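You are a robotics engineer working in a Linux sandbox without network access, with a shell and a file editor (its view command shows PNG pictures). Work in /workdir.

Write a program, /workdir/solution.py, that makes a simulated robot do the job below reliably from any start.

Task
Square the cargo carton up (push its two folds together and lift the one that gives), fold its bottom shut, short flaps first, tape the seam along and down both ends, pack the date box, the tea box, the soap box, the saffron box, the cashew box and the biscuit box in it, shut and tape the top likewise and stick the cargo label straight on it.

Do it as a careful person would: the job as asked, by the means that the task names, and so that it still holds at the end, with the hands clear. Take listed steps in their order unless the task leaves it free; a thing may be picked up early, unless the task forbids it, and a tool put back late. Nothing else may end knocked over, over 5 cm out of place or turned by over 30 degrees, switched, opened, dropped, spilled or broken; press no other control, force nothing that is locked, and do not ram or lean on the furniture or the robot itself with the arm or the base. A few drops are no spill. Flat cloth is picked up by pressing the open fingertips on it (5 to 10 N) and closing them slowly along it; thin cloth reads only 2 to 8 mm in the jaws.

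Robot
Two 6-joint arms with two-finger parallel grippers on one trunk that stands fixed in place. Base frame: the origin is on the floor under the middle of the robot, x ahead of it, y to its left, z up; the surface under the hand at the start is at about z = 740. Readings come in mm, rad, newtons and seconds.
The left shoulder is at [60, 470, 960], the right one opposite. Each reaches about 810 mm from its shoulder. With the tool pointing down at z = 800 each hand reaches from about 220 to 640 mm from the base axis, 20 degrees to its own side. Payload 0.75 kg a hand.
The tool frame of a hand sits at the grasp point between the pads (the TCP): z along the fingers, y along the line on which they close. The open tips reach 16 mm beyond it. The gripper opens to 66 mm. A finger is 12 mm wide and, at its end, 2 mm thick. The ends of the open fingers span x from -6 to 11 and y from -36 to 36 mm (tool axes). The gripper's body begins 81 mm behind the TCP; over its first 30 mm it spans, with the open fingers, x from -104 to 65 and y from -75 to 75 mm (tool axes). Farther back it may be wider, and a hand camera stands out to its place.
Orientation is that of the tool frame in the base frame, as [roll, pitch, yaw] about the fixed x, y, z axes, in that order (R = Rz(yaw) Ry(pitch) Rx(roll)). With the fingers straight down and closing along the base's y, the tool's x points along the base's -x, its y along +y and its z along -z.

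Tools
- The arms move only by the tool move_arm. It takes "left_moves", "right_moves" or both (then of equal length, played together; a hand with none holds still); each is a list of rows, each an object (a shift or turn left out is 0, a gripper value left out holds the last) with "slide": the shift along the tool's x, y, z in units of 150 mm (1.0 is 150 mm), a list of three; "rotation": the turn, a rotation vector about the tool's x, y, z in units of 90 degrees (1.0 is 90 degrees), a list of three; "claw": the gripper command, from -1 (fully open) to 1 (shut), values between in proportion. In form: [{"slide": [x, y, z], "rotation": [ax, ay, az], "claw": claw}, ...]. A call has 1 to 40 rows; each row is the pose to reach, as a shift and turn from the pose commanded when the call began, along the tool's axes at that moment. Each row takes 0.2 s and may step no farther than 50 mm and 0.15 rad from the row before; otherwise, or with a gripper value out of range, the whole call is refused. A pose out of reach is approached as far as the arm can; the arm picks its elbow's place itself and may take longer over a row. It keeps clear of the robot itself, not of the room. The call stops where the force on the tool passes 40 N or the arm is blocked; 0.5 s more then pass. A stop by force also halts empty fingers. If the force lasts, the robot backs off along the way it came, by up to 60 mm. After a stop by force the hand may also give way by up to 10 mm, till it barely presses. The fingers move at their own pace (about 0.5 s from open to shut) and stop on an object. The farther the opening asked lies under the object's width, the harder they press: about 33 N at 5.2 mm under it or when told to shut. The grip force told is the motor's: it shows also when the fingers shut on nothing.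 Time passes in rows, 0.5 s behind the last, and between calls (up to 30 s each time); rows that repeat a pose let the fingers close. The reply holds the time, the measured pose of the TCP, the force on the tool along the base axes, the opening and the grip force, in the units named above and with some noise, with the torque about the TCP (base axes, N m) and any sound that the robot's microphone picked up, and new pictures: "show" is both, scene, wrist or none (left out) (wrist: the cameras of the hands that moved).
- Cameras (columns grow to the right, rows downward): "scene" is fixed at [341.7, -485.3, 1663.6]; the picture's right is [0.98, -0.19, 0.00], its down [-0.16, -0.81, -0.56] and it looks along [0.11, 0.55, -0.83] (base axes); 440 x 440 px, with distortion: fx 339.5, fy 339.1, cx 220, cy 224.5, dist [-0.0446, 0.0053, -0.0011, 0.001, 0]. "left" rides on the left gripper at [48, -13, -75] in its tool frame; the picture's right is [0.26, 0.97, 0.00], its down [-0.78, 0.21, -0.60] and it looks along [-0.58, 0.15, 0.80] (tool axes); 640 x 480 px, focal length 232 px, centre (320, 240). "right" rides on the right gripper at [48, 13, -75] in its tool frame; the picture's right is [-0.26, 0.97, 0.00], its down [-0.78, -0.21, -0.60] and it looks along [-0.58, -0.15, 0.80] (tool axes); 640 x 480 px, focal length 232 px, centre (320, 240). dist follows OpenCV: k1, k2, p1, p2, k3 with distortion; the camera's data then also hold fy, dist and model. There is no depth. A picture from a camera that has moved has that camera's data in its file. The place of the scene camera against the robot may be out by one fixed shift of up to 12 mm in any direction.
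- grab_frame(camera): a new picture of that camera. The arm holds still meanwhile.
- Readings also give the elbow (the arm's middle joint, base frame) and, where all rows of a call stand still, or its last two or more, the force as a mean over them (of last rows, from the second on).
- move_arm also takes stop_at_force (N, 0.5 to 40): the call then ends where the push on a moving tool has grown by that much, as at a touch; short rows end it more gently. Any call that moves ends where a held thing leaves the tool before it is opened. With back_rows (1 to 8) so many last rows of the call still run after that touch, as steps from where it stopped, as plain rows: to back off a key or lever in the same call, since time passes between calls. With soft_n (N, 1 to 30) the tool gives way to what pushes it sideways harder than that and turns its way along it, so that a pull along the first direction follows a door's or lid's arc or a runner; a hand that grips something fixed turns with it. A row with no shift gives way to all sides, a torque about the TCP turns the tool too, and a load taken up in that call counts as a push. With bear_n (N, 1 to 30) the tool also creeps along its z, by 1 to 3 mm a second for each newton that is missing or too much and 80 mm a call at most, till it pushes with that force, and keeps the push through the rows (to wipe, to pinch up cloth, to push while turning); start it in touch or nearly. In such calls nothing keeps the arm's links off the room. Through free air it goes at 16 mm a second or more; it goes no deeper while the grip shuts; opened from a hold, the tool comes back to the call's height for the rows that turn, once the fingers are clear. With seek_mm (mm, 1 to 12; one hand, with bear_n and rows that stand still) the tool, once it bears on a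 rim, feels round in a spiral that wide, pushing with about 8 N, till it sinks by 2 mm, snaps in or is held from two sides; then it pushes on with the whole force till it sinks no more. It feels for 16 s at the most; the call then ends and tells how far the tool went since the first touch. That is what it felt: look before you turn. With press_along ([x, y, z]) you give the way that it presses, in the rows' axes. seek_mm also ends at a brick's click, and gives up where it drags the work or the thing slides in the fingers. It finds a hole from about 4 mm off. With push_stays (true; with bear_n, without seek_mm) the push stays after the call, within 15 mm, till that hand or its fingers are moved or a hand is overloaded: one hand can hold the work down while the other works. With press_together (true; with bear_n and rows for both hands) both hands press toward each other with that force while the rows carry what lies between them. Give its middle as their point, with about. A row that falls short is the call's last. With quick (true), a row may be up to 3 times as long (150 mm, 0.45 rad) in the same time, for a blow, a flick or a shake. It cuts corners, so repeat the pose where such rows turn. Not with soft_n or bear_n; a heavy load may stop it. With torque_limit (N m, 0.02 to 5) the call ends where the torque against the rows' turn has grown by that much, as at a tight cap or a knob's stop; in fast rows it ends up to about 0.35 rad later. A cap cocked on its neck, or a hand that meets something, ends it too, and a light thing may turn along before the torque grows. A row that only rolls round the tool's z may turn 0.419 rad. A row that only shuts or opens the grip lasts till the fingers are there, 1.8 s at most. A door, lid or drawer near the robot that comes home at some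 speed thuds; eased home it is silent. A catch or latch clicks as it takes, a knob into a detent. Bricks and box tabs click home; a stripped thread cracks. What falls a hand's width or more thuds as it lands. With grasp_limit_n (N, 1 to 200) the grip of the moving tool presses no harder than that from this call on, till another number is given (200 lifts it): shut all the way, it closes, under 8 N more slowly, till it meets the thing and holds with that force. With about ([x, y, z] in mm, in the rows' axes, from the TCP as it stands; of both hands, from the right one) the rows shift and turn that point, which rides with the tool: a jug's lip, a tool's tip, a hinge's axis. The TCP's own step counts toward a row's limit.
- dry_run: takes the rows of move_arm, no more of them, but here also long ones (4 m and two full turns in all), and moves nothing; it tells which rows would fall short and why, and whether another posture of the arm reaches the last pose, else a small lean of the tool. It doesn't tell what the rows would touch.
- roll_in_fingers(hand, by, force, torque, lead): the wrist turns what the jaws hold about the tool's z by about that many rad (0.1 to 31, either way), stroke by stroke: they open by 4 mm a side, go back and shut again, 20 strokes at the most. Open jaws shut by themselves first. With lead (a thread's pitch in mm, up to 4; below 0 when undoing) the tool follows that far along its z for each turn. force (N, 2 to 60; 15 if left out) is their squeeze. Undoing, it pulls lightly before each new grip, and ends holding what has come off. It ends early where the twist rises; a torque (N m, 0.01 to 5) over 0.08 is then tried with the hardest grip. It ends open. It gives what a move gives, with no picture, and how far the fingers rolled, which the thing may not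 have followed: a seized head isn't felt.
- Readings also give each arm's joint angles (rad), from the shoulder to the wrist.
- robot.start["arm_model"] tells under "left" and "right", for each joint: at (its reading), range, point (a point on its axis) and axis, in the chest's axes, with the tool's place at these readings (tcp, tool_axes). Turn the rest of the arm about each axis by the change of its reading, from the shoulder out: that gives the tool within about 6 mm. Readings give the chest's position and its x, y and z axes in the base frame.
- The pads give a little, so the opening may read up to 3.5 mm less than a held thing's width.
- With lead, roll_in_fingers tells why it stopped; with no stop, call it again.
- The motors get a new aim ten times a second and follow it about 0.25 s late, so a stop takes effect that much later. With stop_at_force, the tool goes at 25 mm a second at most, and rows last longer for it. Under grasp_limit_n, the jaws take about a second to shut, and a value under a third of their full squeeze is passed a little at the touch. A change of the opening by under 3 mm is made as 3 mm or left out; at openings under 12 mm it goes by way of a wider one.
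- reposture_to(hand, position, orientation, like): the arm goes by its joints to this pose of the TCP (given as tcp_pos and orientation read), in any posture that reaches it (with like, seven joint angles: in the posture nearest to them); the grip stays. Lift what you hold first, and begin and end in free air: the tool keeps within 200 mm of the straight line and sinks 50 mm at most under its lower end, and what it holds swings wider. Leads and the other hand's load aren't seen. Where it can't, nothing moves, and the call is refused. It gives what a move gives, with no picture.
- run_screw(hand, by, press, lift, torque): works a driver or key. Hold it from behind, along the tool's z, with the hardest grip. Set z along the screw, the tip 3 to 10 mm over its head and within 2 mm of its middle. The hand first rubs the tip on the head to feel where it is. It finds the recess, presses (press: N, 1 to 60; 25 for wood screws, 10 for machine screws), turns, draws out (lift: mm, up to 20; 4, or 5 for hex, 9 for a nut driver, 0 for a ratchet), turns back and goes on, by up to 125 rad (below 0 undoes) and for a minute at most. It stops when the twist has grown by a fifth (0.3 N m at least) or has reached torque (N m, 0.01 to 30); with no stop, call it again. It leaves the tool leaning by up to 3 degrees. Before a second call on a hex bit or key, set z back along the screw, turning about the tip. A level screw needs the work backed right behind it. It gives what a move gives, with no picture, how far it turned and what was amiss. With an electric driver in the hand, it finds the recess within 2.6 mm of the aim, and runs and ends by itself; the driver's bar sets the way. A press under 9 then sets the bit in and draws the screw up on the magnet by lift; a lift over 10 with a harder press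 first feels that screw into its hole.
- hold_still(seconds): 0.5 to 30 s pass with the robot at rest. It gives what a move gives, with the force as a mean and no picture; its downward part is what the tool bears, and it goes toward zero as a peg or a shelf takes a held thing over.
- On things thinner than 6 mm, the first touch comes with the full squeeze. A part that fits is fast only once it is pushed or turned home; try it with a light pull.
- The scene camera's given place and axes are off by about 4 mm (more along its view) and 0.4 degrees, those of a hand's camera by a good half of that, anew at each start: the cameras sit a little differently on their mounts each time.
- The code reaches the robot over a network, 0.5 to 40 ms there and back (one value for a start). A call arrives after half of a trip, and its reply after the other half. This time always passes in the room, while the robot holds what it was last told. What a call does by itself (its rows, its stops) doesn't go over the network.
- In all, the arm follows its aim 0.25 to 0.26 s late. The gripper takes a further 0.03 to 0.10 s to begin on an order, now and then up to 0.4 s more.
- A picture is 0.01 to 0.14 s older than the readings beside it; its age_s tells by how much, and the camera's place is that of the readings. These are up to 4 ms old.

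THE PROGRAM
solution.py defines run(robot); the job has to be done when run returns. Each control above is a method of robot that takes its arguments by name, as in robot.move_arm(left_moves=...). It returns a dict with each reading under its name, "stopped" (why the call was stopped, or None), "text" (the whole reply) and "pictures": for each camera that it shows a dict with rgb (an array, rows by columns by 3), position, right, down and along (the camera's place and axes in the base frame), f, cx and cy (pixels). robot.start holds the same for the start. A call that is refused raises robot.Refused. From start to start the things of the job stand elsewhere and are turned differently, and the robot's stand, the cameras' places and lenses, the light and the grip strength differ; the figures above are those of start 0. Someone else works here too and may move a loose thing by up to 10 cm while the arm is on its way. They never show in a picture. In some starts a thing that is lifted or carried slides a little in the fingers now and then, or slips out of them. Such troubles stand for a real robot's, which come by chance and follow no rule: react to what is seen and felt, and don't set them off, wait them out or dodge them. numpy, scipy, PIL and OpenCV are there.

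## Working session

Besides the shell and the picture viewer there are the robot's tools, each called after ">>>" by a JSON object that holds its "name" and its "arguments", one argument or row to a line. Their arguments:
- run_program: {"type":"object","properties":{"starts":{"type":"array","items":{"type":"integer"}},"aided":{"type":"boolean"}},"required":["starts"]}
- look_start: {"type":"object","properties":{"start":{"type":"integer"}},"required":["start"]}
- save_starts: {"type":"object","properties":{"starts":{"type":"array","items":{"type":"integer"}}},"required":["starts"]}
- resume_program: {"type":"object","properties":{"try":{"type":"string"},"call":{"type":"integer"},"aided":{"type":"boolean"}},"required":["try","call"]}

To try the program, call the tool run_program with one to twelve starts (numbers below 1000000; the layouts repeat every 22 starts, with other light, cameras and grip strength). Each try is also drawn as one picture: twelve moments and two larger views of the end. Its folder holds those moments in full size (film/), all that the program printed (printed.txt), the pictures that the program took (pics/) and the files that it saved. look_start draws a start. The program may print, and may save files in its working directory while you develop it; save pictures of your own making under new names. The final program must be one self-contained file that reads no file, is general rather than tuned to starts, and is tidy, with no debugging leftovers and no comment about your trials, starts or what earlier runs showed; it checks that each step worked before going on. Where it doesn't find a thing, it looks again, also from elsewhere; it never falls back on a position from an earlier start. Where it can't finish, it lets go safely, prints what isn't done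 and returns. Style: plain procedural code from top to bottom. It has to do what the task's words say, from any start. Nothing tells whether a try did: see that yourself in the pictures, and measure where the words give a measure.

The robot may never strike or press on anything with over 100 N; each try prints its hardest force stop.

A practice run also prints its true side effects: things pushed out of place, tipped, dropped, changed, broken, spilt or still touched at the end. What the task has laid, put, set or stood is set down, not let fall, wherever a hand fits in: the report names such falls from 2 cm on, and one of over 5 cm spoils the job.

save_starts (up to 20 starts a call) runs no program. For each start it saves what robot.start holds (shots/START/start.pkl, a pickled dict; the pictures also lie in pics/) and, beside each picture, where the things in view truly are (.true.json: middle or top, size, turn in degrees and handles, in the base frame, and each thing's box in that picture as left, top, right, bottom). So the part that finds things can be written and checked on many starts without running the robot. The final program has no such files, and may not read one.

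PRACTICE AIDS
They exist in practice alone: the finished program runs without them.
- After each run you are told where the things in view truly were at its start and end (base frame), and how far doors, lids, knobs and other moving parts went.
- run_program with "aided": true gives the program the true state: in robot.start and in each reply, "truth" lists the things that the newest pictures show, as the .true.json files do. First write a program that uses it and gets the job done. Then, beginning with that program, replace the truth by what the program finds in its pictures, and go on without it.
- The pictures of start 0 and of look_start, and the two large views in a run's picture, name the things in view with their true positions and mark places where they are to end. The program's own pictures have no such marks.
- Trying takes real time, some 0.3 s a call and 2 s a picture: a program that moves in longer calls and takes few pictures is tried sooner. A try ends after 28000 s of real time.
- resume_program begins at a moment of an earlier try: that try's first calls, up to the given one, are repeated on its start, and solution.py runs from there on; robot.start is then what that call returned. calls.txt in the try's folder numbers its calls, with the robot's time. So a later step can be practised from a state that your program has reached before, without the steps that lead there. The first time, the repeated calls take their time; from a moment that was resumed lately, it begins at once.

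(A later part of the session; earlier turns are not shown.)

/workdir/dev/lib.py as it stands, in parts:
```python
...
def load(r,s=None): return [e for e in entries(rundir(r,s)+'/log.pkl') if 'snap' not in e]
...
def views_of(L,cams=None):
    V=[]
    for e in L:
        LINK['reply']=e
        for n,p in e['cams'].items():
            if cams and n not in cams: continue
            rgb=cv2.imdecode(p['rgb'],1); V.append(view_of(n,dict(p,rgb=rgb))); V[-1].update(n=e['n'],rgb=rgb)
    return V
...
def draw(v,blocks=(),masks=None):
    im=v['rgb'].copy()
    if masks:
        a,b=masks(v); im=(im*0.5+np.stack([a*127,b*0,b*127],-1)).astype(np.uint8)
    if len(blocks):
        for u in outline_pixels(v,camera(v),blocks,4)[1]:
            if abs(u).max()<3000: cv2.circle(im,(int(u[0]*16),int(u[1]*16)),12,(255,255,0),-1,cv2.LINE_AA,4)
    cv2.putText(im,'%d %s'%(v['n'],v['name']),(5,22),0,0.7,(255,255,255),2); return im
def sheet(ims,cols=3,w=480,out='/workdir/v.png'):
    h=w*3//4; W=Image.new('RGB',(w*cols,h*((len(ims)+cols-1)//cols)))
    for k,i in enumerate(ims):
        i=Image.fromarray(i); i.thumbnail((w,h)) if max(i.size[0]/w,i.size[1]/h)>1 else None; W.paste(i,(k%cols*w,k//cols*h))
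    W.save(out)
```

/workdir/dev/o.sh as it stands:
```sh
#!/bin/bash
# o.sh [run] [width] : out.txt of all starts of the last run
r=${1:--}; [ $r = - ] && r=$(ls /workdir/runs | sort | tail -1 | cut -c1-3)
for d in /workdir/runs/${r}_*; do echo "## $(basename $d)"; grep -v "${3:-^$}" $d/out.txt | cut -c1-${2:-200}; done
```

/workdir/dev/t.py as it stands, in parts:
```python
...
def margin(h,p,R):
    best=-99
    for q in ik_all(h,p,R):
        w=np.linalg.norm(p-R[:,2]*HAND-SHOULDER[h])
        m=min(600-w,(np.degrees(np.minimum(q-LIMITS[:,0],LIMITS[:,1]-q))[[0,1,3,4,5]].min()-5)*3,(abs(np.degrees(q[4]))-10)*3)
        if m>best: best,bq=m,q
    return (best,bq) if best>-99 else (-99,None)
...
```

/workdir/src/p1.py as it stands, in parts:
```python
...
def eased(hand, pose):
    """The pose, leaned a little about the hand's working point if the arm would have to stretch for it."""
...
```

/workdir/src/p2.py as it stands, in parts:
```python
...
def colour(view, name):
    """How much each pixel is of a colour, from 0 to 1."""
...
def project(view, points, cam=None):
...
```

```bash
cd /workdir
dev/o.sh 083 190 '^$' | grep -v "== s\|gauge" | sed 's/  */ /g; s/\. / /g'
```

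```text
## 083_start0
48 drag carton [434.3 106 17 ] [460 90 12.]
60 locate carton [455.9 90 13.5] off 4 err [ 21.6 -16 -3.5] calls 0
65 see open_tube [476.9 10.5 744.9] 104 skew 89 [0 0 0 0] moved 4 err [-0.7 2.1 -0.2] -0.3 true wall [2.0] tilt 0 
83 see open_tube [474.6 14 828.4] 104 skew -2 [0 0 0 0] moved 84 err [ 0.2 -0.6 -0.2] 0.0 true wall [92.2] tilt 0 
88 see carry_by_flap [474.1 13.2 828.4] 103 skew -2 [0 0 0 0] moved 1 err [-0.4 -1.3 -0.2] -0.6 true wall [92.2] tilt 0 
98 see carry_by_flap [393.1 -29.5 876.8] 148 skew 5 [ 2 -2 5 1] moved 12 err [-1.4 3 0.8] 0.5 true wall [86.1] tilt 90 
103 see fold_short_flaps [393.1 -32.5 876.8] 147 skew 4 [ 0 0 5 -1] moved 3 err [-0.2 -0.9 0.8] 0.2 true wall [86.1] tilt 90 
111 see trap_short_flaps [395.8 -33.2 876.8] 145 skew 0 [50 -1 95 -2] moved 3 err [-1.7 -3 0.8] -0.8 true wall [87.7] tilt 90 lb58 rb111
120 see fold_long_flaps [399 -31.7 876.8] 147 skew 3 [ 90 -6 101 41] moved 4 err [2.3 1.7 0.8] 1.3 true wall [87.7] tilt 90 lb97 bb38
128 see fold_long_flaps [401.1 -29.5 876.8] 151 skew 2 [89 93 94 24] moved 3 err [0.2 4.7 0.8] 0.6 true wall [88.1] tilt 90 fb90 lb90 bb20 ft4 rb90
135 see shut_flaps [402 -30.2 876.8] 151 skew 2 [91 55 87 55] moved 1 err [-0.9 1.1 0.8] 0.8 true wall [88.1] tilt 90 fb53 lb89 bb53 rb89
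135 == tape1 304 s
135 drag gun [ 746.6 -478.4 92.3] [ 622.4 -421.7 72.3]
144 locate gun [ 641.4 -430.8 80 ] off 22 err [-3 2.2 0 ] calls 0
153 gun [-0.5 1.4 -1.2 -1.3 1.3 5.1] score 0.64 gap 22 [2.2 2.9 2.7]
156 gun [ 0.1 0.4 -1.1 -1 1.3 5.2] score 0.61 gap 22 [ 6.3 -5 5.4]
159 see lay_tape [401.3 -30.6 876.8] 151 skew 3 [90 60 87 55] moved 1 err [-1.8 0.7 0.8] 1.3 true wall [88.1] tilt 90 fb53 lb89 bb53 rb89
165 see lay_tape [398.6 -34.5 876.8] 150 skew 2 [90 90 87 84] moved 5 err [-2.8 -0.9 0.8] -1.5 true wall [87.7] tilt 90 fb90 lb90 bb90 ft3 rb90
166 roll [-136 -52 80 8] [-129 2 -53] F [-5 -2 -4] rip 
167 roll [-129 -5 78 8] [-122 -5 2] F [-3 4 -4] riprip 
168 roll [-103 22 78] [-104 0 21] F [-2 -7 -1] 
169 gun [ 0.5 0.3 -1.3 -0.2 2 6.1] score 0.64 gap 22 [ 5.9 -4.8 5.1]
170 roll [-102 14 78 0 9] [-99 2 9] F [0 0 5] 
171 roll [15 9 80 3 9] [21 2 8] F [-1 -3 6] ripriprip 
174 gun [ 0.4 0.3 -1.2 -0.2 1.7 5.9] score 0.65 gap 22 [ 6.2 -5.3 3.6]
175 roll [104 7 38 2 8] [107 2 6] F [-3 4 0] ripripriprip 
177 roll [114 8 38 4 7] [123 2 5] F [-4 4 -1] 
178 roll [141 -12 39 2] [149 0 -13] F [ 2 -3 -3] 
179 roll [136 -14 38 -9] [120 4 -15] F [ 7 -2 -6] rip 
179 NEED tape_seam/lay_tape/need:1740 the roller does not meet the near end
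179 == end 407 s, cpu 34
## 083_start1
48 drag carton [426.5 123.1 -8.7] [460 130 12.]
60 locate carton [449.4 130.8 11 ] off 11 err [22.9 7.8 20 ] calls 0
60 drag carton [449.4 130.8 11 ] [460 130 12.]
65 locate carton [450.4 132.8 10.9] off 2 err [24 9.8 19.9] calls 0
72 locate carton [455.6 130 12.4] off 4 err [29.2 7 21.4] calls 0
77 see open_tube [475.6 48.7 744.8] 103 skew 89 [0 0 0 0] moved 3 err [ 1.1 -0.5 -0.2] -0.0 true wall [2.0] tilt 0 
95 see open_tube [484.8 19.5 828.4] 103 skew -2 [0 0 0 0] moved 89 err [ 1.1 -2.1 -0.2] -0.4 true wall [92.2] tilt 0 
100 see carry_by_flap [485.3 18.6 828.4] 103 skew -3 [0 0 0 0] moved 1 err [ 2 -4.3 -0.2] -0.2 true wall [92.2] tilt 0 
112 see carry_by_flap [390.4 -30.4 876.8] 147 skew 5 [ 1 -3 0 1] moved 12 err [2.5 1.4 0.8] 0.3 true wall [86.0] tilt 90 
117 see fold_short_flaps [387.7 -33.2 876.8] 147 skew 4 [ 1 0 3 -1] moved 4 err [ 0.5 -1.9 0.8] 0.4 true wall [86.0] tilt 90 
125 see trap_short_flaps [389.2 -29.1 876.8] 146 skew 2 [50 -3 94 -1] moved 4 err [ 1.3 0.3 -0.2] 0.2 true wall [87.7] tilt 90 rb111 lb57
132 see fold_long_flaps [387.4 -35.7 876.8] 147 skew 3 [86 -2 91 38] moved 7 err [-1.6 -3.6 0.8] 0.9 true wall [87.7] tilt 90 bb37 rb111 lb90
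141 see fold_long_flaps [393.9 -33.1 876.8] 150 skew 2 [89 95 92 23] moved 7 err [2.2 4.4 0.8] -1.2 true wall [87.8] tilt 90 bb19 rb90 fb90 lb90
148 see shut_flaps [395.3 -34 876.8] 150 skew 2 [88 56 89 56] moved 2 err [ 1.2 -0.8 0.8] 0.2 true wall [88.0] tilt 90 bb53 rb89 fb53 lb89
148 == tape1 313 s
156 !! tape_seam/take_gun:1345 stopped in row 5 (right hand): the held thing left the tool; the commanded pose is now the measured one 
157 gun [-0.1 3 -0.1 13.8 -0 -3.1] score 0.79 gap 0 [ 11.2 14.5 102.4]
163 locate gun [ 605.8 -461.1 63.6] off 15 err [ 2.4 0.8 -0.4] calls 0
172 gun [-0.2 -4.5 -1.1 -1.6 0.7 9.8] score 0.72 gap 22 [ 4 -1.4 -1.1]
175 gun [ 0.1 -4.6 -0.9 -1.5 0.2 10.1] score 0.63 gap 22 [ 8.3 -0.6 4.8]
178 see lay_tape [394 -35.9 876.8] 150 skew 2 [89 58 85 53] moved 2 err [-0 -2.8 0.8] 0.1 true wall [88.0] tilt 90 bb53 rb89 fb53 lb89
184 see lay_tape [392.1 -39.5 876.8] 150 skew 2 [91 87 87 81] moved 4 err [-1 -3.3 0.8] -0.5 true wall [87.7] tilt 90 bb90 rb90 fb90 lb90
185 roll [-136 -52 80 8] [-129 1 -52] F [-7 -6 -2] rip 
186 roll [-129 -5 78 8] [-122 -4 -1] F [-2 3 -4] riprip 
187 roll [-103 22 78] [-103 1 22] F [-3 -7 -2] 
188 gun [ 0.5 -4.5 -1.3 -0.9 0.4 10.8] score 0.63 gap 22 [ 8.5 -0.8 4.7]
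189 roll [-102 14 78 0 9] [-99 6 7] F [1 3 1] 
190 roll [15 7 80 3 9] [21 3 7] F [-1 -4 5] ripriprip 
193 gun [ 0.5 -4.8 -1.1 -1 0.4 10.8] score 0.66 gap 22 [ 8.5 -1.9 4.2]
194 roll [104 5 38 2 8] [106 3 4] F [-3 4 0] ripripripriprip 
196 roll [114 6 38 4 7] [123 4 4] F [-4 5 -2] 
197 roll [141 -14 39 2] [151 2 -14] F [ 5 -6 -3] 
198 roll [136 -16 38 -9] [123 5 -14] F [ 7 -3 -5] rip 
199 roll [123 -60 38 -9 1] [118 5 -61] F [11 -6 -3] rip 
200 !! tape_seam/lay_tape:1421 None heard: snap
200 roll [163 -74 70] [167 1 -72] F [-1 4 -4] SNAP
201 roll [175 -20 75] [176 2 -17] F [-1 4 -5] 
217 see tape_holds [393.9 -31.9 876.8] 150 skew 0 [91 92 88 90] moved 8 err [ 1.4 -0.7 0.8] -1.1 true wall [87.8] tilt 90 bb90 rb90 fb90 lb90
217 tape [0.37, 0.56, 0.88, 0.77, 0.91, 0.85]
226 gun [-0.2 -4.5 -1.2 -1.7 0.8 10.1] score 0.71 gap 22 [ 5.1 -1.7 -1 ]
229 gun [ 0.3 -6.3 -1 -2.8 0.3 14.2] score 0.62 gap 22 [ 8.5 -0.5 3.9]
232 see lay_tape [394 -34 876.8] 151 skew 3 [90 98 87 81] moved 2 err [-0.4 -1.6 0.8] -0.3 true wall [87.8] tilt 90 bb90 rb90 fb90 lb90
238 see lay_tape [392.1 -43 876.8] 150 skew 2 [88 88 87 81] moved 9 err [-1.5 -3.6 0.8] -0.7 true wall [87.8] tilt 90 bb90 rb90 fb90 lb90
239 roll [-136 -52 80 8] [-130 3 -54] F [-6 -5 -2] rip 
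240 roll [-130 -5 78 8] [-121 -3 0] F [-2 5 -6] riprip 
241 roll [-104 22 78] [-104 1 21] F [-2 -7 -1] 
242 gun [ 0.9 -6.5 -1 -2 0.5 14.9] score 0.65 gap 22 [ 9.4 -0.6 4.3]
243 roll [-103 14 78 0 9] [-101 5 7] F [ 0 -1 4] 
244 roll [15 7 80 3 9] [19 4 7] F [-1 -2 5] ripriprip 
247 gun [ 0.8 -6.5 -0.9 -2.1 0.3 15.1] score 0.67 gap 22 [ 8.9 -1.5 4.2]
248 roll [104 5 38 2 8] [106 4 4] F [-1 1 2] ripripripriprip 
250 roll [114 6 38 4 7] [126 4 3] F [-4 4 -2] 
251 roll [141 -14 39 2] [151 2 -17] F [ 5 -7 -3] 
252 roll [136 -16 38 -9] [121 7 -14] F [ 4 0 -5] 
252 NEED tape_seam/lay_tape/need:1740 the roller does not meet the near end
252 == end 544 s, cpu 44
## 083_start18
51 locate cashew [613.9 309.2 98.4] off inf err [ 0.7 1.9 -0.6] calls 3
51 drag carton [377.2 102.3 3.4] [480 130 0.]
63 locate carton [474.1 125.8 1.1] off 7 err [96.9 23.5 -2.9] calls 0
68 see open_tube [477.6 41.6 745.2] 91 skew 89 [0 0 0 0] moved 2 err [ 2.2 0.2 -0.2] -0.2 true wall [2.0] tilt 0 
86 see open_tube [477.7 20.8 828.5] 91 skew -2 [0 0 0 0] moved 86 err [-0.4 4.7 -0.2] -0.3 true wall [92.1] tilt 0 
91 see carry_by_flap [478.8 16.9 828.4] 90 skew -3 [0 0 0 0] moved 4 err [ 0.6 -1.4 -0.2] -1.0 true wall [92.1] tilt 0 
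101 see carry_by_flap [393.6 -32.7 876.8] 148 skew 7 [2 1 4 1] moved 9 err [-0.8 2.2 0.8] 0.8 true wall [84.6] tilt 90 
106 see fold_short_flaps [394.5 -34 876.8] 148 skew 6 [2 1 1 0] moved 2 err [0.5 0.6 0.8] 0.6 true wall [84.6] tilt 90 
114 see trap_short_flaps [397.4 -35 876.8] 146 skew 2 [50 0 97 -2] moved 3 err [ 0.9 -0.4 -0.2] 0.0 true wall [87.8] tilt 90 lb57 rb111
121 see fold_long_flaps [397.6 -33.9 876.8] 147 skew 4 [89 -3 89 41] moved 1 err [-0.1 4.7 0.8] 0.5 true wall [87.6] tilt 90 bb38 lb105 rb111
130 see fold_long_flaps [396.6 -33.3 876.8] 149 skew 2 [90 93 88 19] moved 1 err [-1.8 3.7 0.8] 0.3 true wall [87.8] tilt 90 bb20 fb90 lb90 rb90
137 see shut_flaps [394.7 -31.3 876.8] 149 skew -1 [86 55 91 55] moved 3 err [-1.5 1.6 0.8] -0.5 true wall [87.8] tilt 90 bb53 fb53 lb89 rb89
137 == tape1 309 s
146 gun [-0.6 -3.4 -1.2 -0.9 1.4 3.8] score 0.70 gap 22 [1.8 1.2 2.1]
149 gun [-0.3 -3.9 -1.1 -0.9 1.8 3.7] score 0.68 gap 22 [ 5.4 -1.6 4 ]
152 see lay_tape [399.9 -34.8 876.8] 150 skew 0 [81 55 91 52] moved 6 err [ 3.2 -1.6 0.8] 0.6 true wall [87.8] tilt 90 bb53 fb53 lb89 rb89
158 see lay_tape [397.7 -37 876.8] 149 skew 3 [ 86 91 91 109] moved 3 err [-0.1 2.2 0.8] 0.4 true wall [87.7] tilt 90 bb90 fb90 lb90 rb90
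159 roll [-136 -52 80 8] [-129 1 -52] F [-5 -3 -3] rip 
160 roll [-129 -5 78 8] [-125 -2 -2] F [-2 5 -6] rip 
161 roll [-103 22 78] [-104 1 24] F [-3 -8 0] rip 
162 gun [ 0.1 -3.7 -1.3 -0.6 2.1 5 ] score 0.71 gap 22 [ 5.3 -2 2.4]
163 roll [-102 14 78 0 9] [-99 4 10] F [ 0 -3 7] 
164 roll [15 10 80 3 9] [22 3 10] F [ 0 -5 5] ripriprip 
167 gun [-0 -4 -1.1 -0.5 1.9 5 ] score 0.71 gap 22 [ 5.6 -2.5 2.7]
168 roll [104 8 38 2 8] [107 4 5] F [-4 5 -2] ripripripriprip 
170 roll [114 7 38 4 7] [124 5 5] F [-5 5 -2] 
171 roll [141 -13 39 2] [152 3 -13] F [ 7 -6 -2] 
172 roll [136 -15 38 -9] [122 5 -11] F [ 7 -4 -6] rip 
173 roll [122 -59 38 -9 1] [121 4 -59] F [12 -6 -3] rip 
174 !! tape_seam/lay_tape:1421 None heard: snap
174 roll [162 -74 70] [167 0 -68] F [-2 6 -4] SNAP
175 roll [175 -20 75] [176 1 -15] F [-1 4 -6] 
192 see tape_holds [400.6 -34.9 876.8] 149 skew 2 [ 88 92 89 108] moved 4 err [ 1.3 -0.1 0.8] -0.1 true wall [87.8] tilt 90 bb90 fb90 lb90 rb90
192 tape [0.39, 0.56, 0.93, 0.87, 0.91, 0.78]
201 gun [-0.7 -3 -1.3 -1 1.4 3.8] score 0.69 gap 22 [1.4 1.4 2 ]
204 gun [-0.2 -4 -1.3 -0.4 1.7 4.2] score 0.69 gap 22 [ 4.8 -1.7 4.1]
207 see lay_tape [398.3 -34.1 876.8] 150 skew 4 [ 90 85 91 109] moved 2 err [-2.3 1.6 0.8] 0.7 true wall [87.8] tilt 90 bb90 fb90 lb90 rb90
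213 see lay_tape [397.1 -41.7 876.8] 150 skew 3 [88 89 92 92] moved 8 err [-0.6 1.4 0.8] 1.3 true wall [87.8] tilt 90 bb90 fb90 lb90 rb90
214 roll [-136 -52 80 8] [-130 1 -52] F [-7 -6 -2] rip 
215 roll [-130 -5 78 8] [-125 -2 -1] F [-4 4 -3] riprip 
216 roll [-104 22 78] [-107 1 22] F [-2 -8 -1] 
217 gun [-0.1 -3.6 -1.4 -0.4 2.2 5 ] score 0.70 gap 22 [ 4.8 -2 3.2]
218 roll [-103 14 78 0 9] [-102 1 10] F [0 0 6] 
219 roll [15 10 80 3 9] [21 2 10] F [-2 -5 6] ripriprip 
222 gun [ 0 -3.7 -1.1 -0.3 1.6 5.2] score 0.72 gap 22 [ 5.7 -1.8 2.1]
223 roll [104 8 38 2 8] [107 4 5] F [-4 4 -1] ripripriprip 
225 roll [114 7 38 4 7] [122 3 4] F [-4 5 0] rip 
226 roll [141 -13 39 2] [151 1 -11] F [ 5 -6 -3] 
227 roll [136 -15 38 -9] [122 5 -13] F [ 5 -1 -5] rip 
228 roll [122 -59 38 -9 1] [121 4 -62] F [12 -6 -2] rip 
229 !! tape_seam/lay_tape:1421 None heard: snap
229 roll [162 -74 70] [168 0 -70] F [ 0 5 -4] SNAP
230 roll [175 -20 75] [175 0 -18] F [-1 3 -7] 
247 see tape_holds [402.1 -36.1 876.8] 149 skew 3 [89 91 90 91] moved 7 err [1.1 1.1 0.8] -0.7 true wall [87.8] tilt 90 bb90 fb90 lb90 rb90
247 tape [0.39, 0.59, 0.94, 0.88, 0.91, 0.79]
247 NEED tape_seam/need:1740 the tape is not all along the seam and down both ends
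247 == end 563 s, cpu 42
## 083_start3
50 locate label [ 264.3 -267 -0.2] off inf err [-2.1 -3.3 -0.2] calls 3
51 locate soap [245.5 322.4 4.8] off inf err [ 1.1 -4.9 -5.2] calls 0
51 == feeder 109 s
52 dry read -17 true -17 right hand would fall short: row 1 (row 1: joint 6 at its end (1 is at the shoulder); short by 48.0 mm and 0.052 rad; no clear posture reaches the las
52 dry read -10 true -10 right hand would fall short: row 1 (row 1: joint 6 at its end (1 is at the shoulder); short by 43.0 mm and 0.035 rad; no clear posture reaches the las
52 dry read -10 true -10 right hand would fall short: row 1 (row 1: joint 6 at its end (1 is at the shoulder); short by 36.0 mm and 0.035 rad; no clear posture reaches the las
52 dry read -7 true -6 right hand would fall short: row 1 (row 1: joint 6 at its end (1 is at the shoulder); short by 34.0 mm and 0.035 rad; no clear posture reaches the las
52 dry read -0 true 1 right hand would fall short: row 1 (row 1: joint 6 at its end (1 is at the shoulder); short by 29.0 mm and 0.035 rad; another posture of the arm reach
52 dry read 6 true 8 right hand would fall short: row 1 (row 1: joint 6 at its end (1 is at the shoulder); short by 22.0 mm and 0.017 rad; another posture of the arm reach
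52 label feeder [296.0, -265.0, 777.0] y-90 t0 (0 ago)
52 drag label [ 264.3 -267 -0.2] [ 304.3 -267 -0.2]
58 !! feeder_test/drag/drag:1005 stopped in row 7 (right hand): the force on the tool passed its limit at 40 N (the readings are from after the stop); the commanded pose is now the measured 
61 locate label [ 267.7 -266.3 -0.2] off 37 err [ 1.3 -2.7 -0.2] calls 0
61 label feeder [296.0, -265.0, 777.0] y-90 t0 (0 ago) cargo label [270.0, -265.0, 815.0] y-90 t0 (0 ago)
61 drag label [ 267.7 -266.3 -0.2] [ 227.7 -266.3 -0.2]
70 locate label [ 250.1 -264.3 -0.4] off 22 err [-16.4 -0.6 -0.4] calls 0
70 label feeder [296.0, -265.0, 777.0] y-90 t0 (0 ago) cargo label [270.0, -265.0, 815.0] y-90 t0 (0 ago)
73 locate label [ 265 -266.1 -0.3] off 15 err [-1.4 -2.4 -0.3] calls 0
77 !! feeder_test/take_label/take_label:1638 None right hand out of reach, approached as far as the arm can: row 5 (row 5: the arm would meet the robot's body; short by 7.0 mm and 0.0 rad)
82 cargo label [268.0, -268.0, 946.0] y-90 t78 (0 ago) [ 250.7 -269.5 1004.2] 0.1
82 == end 158 s, cpu 15
## 083_start8
48 drag carton [474.6 135 -0.1] [460 110 12.]
60 locate carton [456.4 115.9 10.1] off 7 err [-2.2 -1 0.1] calls 0
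65 see open_tube [473.1 33.9 745.7] 100 skew 89 [0 0 0 0] moved 3 err [ 0.1 0.6 -0.2] -0.2 true wall [2.0] tilt 0 
83 see open_tube [478.2 20 828.4] 100 skew -3 [0 0 0 0] moved 84 err [ 0.2 0.3 -0.2] 0.0 true wall [92.1] tilt 0 
88 see carry_by_flap [478.8 18.1 828.4] 100 skew -3 [0 0 0 0] moved 2 err [ 1.1 -2.8 -0.2] -0.3 true wall [92.1] tilt 0 
98 see carry_by_flap [387.3 -33.1 876.8] 148 skew 3 [ 0 1 3 -1] moved 13 err [-0.3 -1 0.8] 1.2 true wall [85.9] tilt 90 
103 see fold_short_flaps [388.4 -34 876.8] 148 skew 5 [ 0 1 0 -1] moved 1 err [-1.3 -0.3 0.8] 0.6 true wall [85.9] tilt 90 
111 see trap_short_flaps [390.2 -32.2 876.8] 146 skew 2 [49 -2 95 -2] moved 3 err [-0.7 1.2 -0.2] -0.5 true wall [87.8] tilt 90 lb58 rb111
118 see fold_long_flaps [391.2 -31.7 876.8] 147 skew 3 [91 -4 90 41] moved 1 err [-0.3 4.2 0.8] -0.3 true wall [87.7] tilt 90 bb37 lb97 rb111
121 NEED shut_flaps/fold_long_flaps/need:1740 the second long flap does not go down
121 == end 260 s, cpu 25
```

```bash
cd /workdir; python3 dev/v.py 083 8 104 121 | cut -c1-170; python3 dev/v.py 083 0 112 134 | cut -c1-170; cat > /tmp/a.py <<'E'
exec(open('/workdir/dev/lib.py').read())
L=load('083',18); es=[e for e in L if 176<=e['n']<=192 and e['call']=='grab_frame']; print([(e['n'],e['tag'][-22:]) for e in es])
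V=views_of([e for e in es if 'tape_holds' in e['tag']]); ims=[v['rgb'] for v in V[:3]]+[draw(v,(),lambda v:(colour(v,'tape'),colour(v,'card'))) for v in V[:3]]
sheet(ims,3,560)
E
python3 /tmp/a.py
```

```text
104 fold_short_flaps:1218 L(-1 -1 0) F(0 0 1) g36 R(-0 1 1) F(6 4 1) g36 C=(333 -103 876) y-33 t90 w=86
105 fold_short_flaps:1221 L(-0 1 -1) F(-2 4 -2) g36 R(1 -1 -0) F(6 3 1) g36
106 fold_short_flaps:1224 L(0 2 -6) F(2 -2 6) g0 R(-1 -1 -6) F(-2 2 5) g0 C=(336 -104 876) y-33 t90 rb=111 lb=112 w=88 fb=-2 bb=-2
107 trap_short_flaps:1232 L(-0 1 -3) F(0 1 -2) g44 C=(336 -104 877) y-33 t90 lb=58
108 travel:461 L(0 -0 1) F(-0 -1 0) g44
112 trap_short_flaps:1236 L(1 -0 1) F(-0 -0 2) g44
113 trap_short_flaps:1237 L(1 2 -4) F(3 -2 7) g44 C=(336 -104 876) y-33 t90 lb=113
114 trap_short_flaps:1241 L(0 0 4) F(-2 6 16) g10 C=(336 -105 876) y-33 t90 lb=97 bb=36 fb=-1
115 fold_long_flaps:1248 R(2 -1 -0) F(3 2 1) g0 C=(336 -106 876) y-33 t90 bb=37 bt=-3
119 fold_long_flaps:1251 R(-1 0 1) F(-1 0 1) g66 lb=96
120 fold_long_flaps:1252 R(0 0 -0) F(-3 -2 0) g66 fb=1 rb=96
121 fold_long_flaps:1257 L(3 3 1) F(1 2 3) g16 R(4 7 32) F(-3 -4 39) g64 C=(355 -101 876) y-27 t90 fb=56 lb=95 bb=19 rb=88
112 trap_short_flaps:1236 L(-0 -1 1) F(-2 2 -1) g44 C=(340 -100 877) y-34 t90 rb=111 w=88 lb=58 bb=-2 fb=-2
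113 trap_short_flaps:1237 L(0 3 -4) F(2 -2 7) g44 C=(340 -101 876) y-34 t90 lb=113
114 trap_short_flaps:1241 L(1 0 3) F(-3 6 15) g8 lb=99 bb=38
115 fold_long_flaps:1248 R(0 1 1) F(2 2 1) g0 C=(340 -102 876) y-34 t90 lb=98 bt=-2
119 travel:461 R(-0 -0 2) F(-3 -1 -2) g66 C=(339 -103 876) y-34 t90 lb=97
121 fold_long_flaps:1251 R(-1 -0 -1) F(1 -0 1) g66
122 fold_long_flaps:1252 R(1 -0 0) F(-2 -2 -0) g66 fb=-0 rb=97
123 fold_long_flaps:1257 L(-3 -3 2) F(-1 -2 2) g16 R(1 -2 -1) F(2 1 20) g66 C=(348 -107 876) y-30 t90 fb=90 lb=93 bb=20 rb=90 ft=4
124 fold_long_flaps:1260 L(1 1 -1) F(2 -1 -0) g35 lb=90
125 travel:461 L(-0 -1 1) F(-3 3 -1) g0
129 fold_long_flaps:1264 L(1 0 0) F(5 -4 1) g0
130 fold_long_flaps:1267 L(-5 -2 -2) F(-2 -0 17) g0 R(-1 0 -1) F(1 2 20) g66 C=(349 -105 876) y-30 t90 bb=90 ft=3
131 fold_long_flaps:1270 C=(348 -106 876) y-30 t90
132 fold_long_flaps:1271 L(1 -0 0) F(0 -0 -2) g0 R(-0 -0 -1) F(2 3 -0) g66 C=(350 -104 876) y-30 t90 fb=53 bb=53 lb=89 rb=89 ft=1 bt=1
[(184, 'seam/put_gun_down:1367'), (185, 'seam/put_gun_down:1367'), (187, 'ds/tape_holds/look:563'), (189, 'ds/tape_holds/look:563'), (190, '_carton/see_carton:943'), (191, '_carton/see_carton:943'), (192, '_carton/see_carton:943')]
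```

View /workdir/v.png

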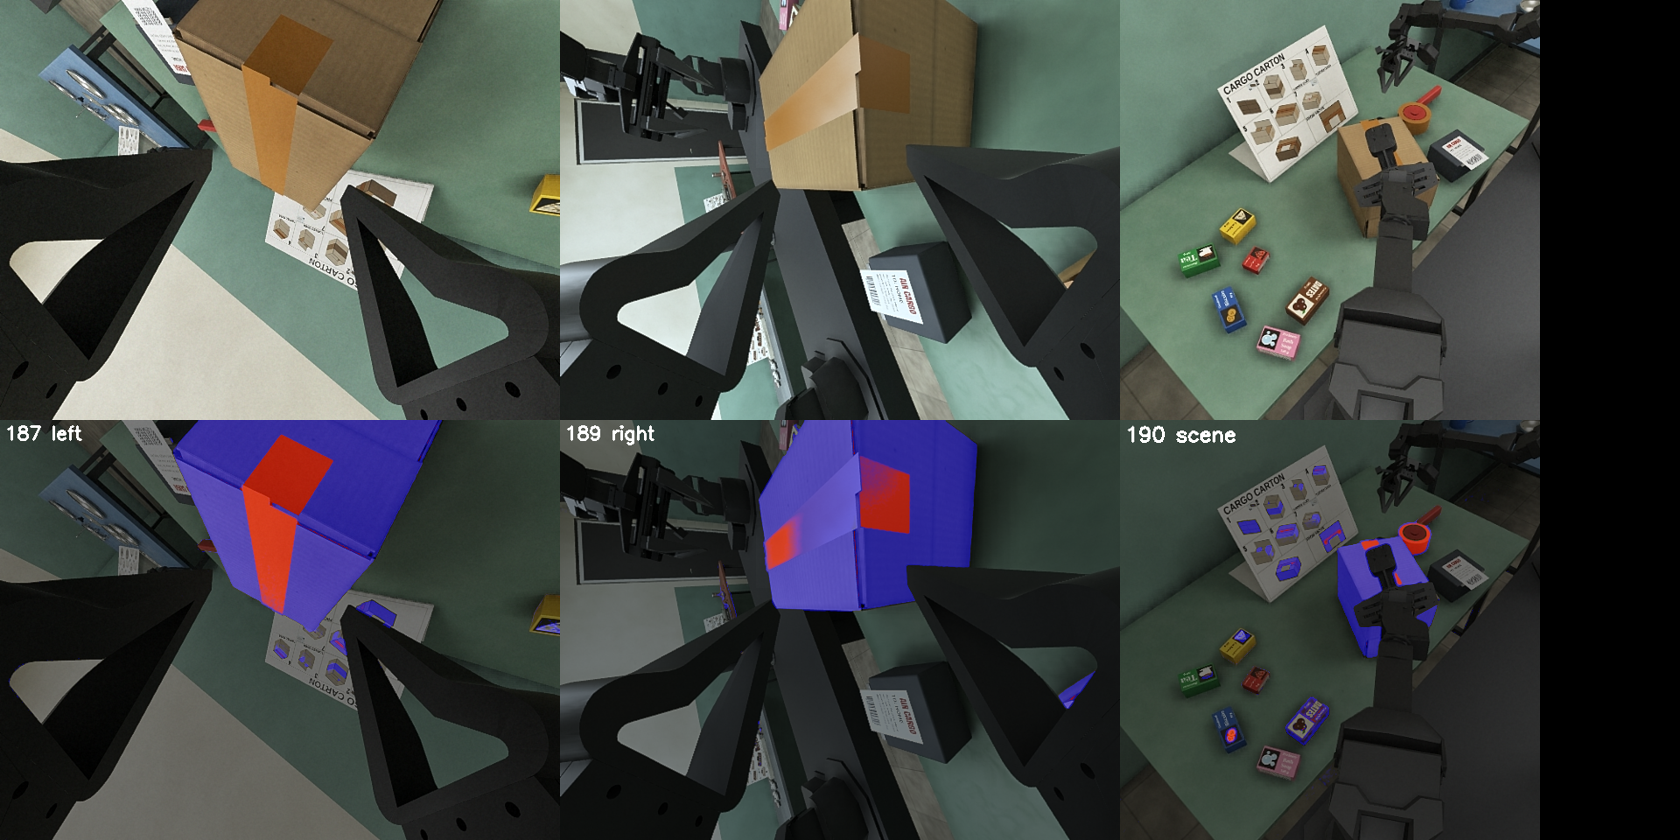

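```bash
cd /workdir; cat > /tmp/a.py <<'E'
exec(open('/workdir/dev/lib.py').read())
L=load('083',8); es=[e for e in L if 117<=e['n']<=121 and e['cams']]
V=views_of(es); ims=[]
for v in V:
    if v['name']=='scene':
        u=project(v,np.array([[391,-32,940.]]),(v['eye'],v['axes']))[0].astype(int); ims.append(cv2.resize(v['rgb'][max(0,u[1]-75):u[1]+75,max(0,u[0]-100):u[0]+100],(560,420),interpolation=cv2.INTER_CUBIC))
    else: ims.append(v['rgb'])
sheet(ims,3,560); print([(v['n'],v['name']) for v in V]); print(es[-1]['text'][:900])
E
python3 /tmp/a.py; ls runs/083_start8/film
```

```text
[(117, 'left'), (118, 'right'), (119, 'scene'), (120, 'scene'), (121, 'scene')]
clock: 260.2
left_tcp_pos: [356.4, 108.8, 932.6]
left_orientation: [-2.709, -0.667, -0.775]
left_wrist_force: [1.2, 1.6, 2.7]
left_moment: [-0.05, -0.04, 0.0]
left_finger_gap: 16.1
left_finger_force: 0.0
left_joint angles: [1.14, 0.227, 0.0, 1.92, -0.986, 0.791, -1.972]
left_elbow: [112.9, 356.0, 1239.0]
right_tcp_pos: [330.5, -70.4, 957.5]
right_orientation: [2.553, -0.136, 2.632]
right_wrist_force: [-2.7, -3.9, 38.6]
right_moment: [-0.41, 0.3, 0.05]
right_finger_gap: 63.5
right_finger_force: 0.1
right_joint angles: [0.89, 0.148, 0.0, 1.855, 0.374, 0.602, 1.189]
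right_elbow: [125.2, -389.9, 1248.0]
left joints allow a turn about the tool's z of: [1.047, -4.887]
right joints allow a turn about the tool's z of: [1.745, -4.189]
chest position: [-0.6, 0.1, 959.9]
chest axes: [[1.0, 0.0, 0.0005], [0.0, 1.0, -0.0001], [-0.0005, 0.0001, 1.0]]
00_0s.png
01_55s.png
02_94s.png
03_128s.png
04_152s.png
05_190s.png
06_205s.png
07_216s.png
08_229s.png
09_241s.png
10_250s.png
11_260s.png
```

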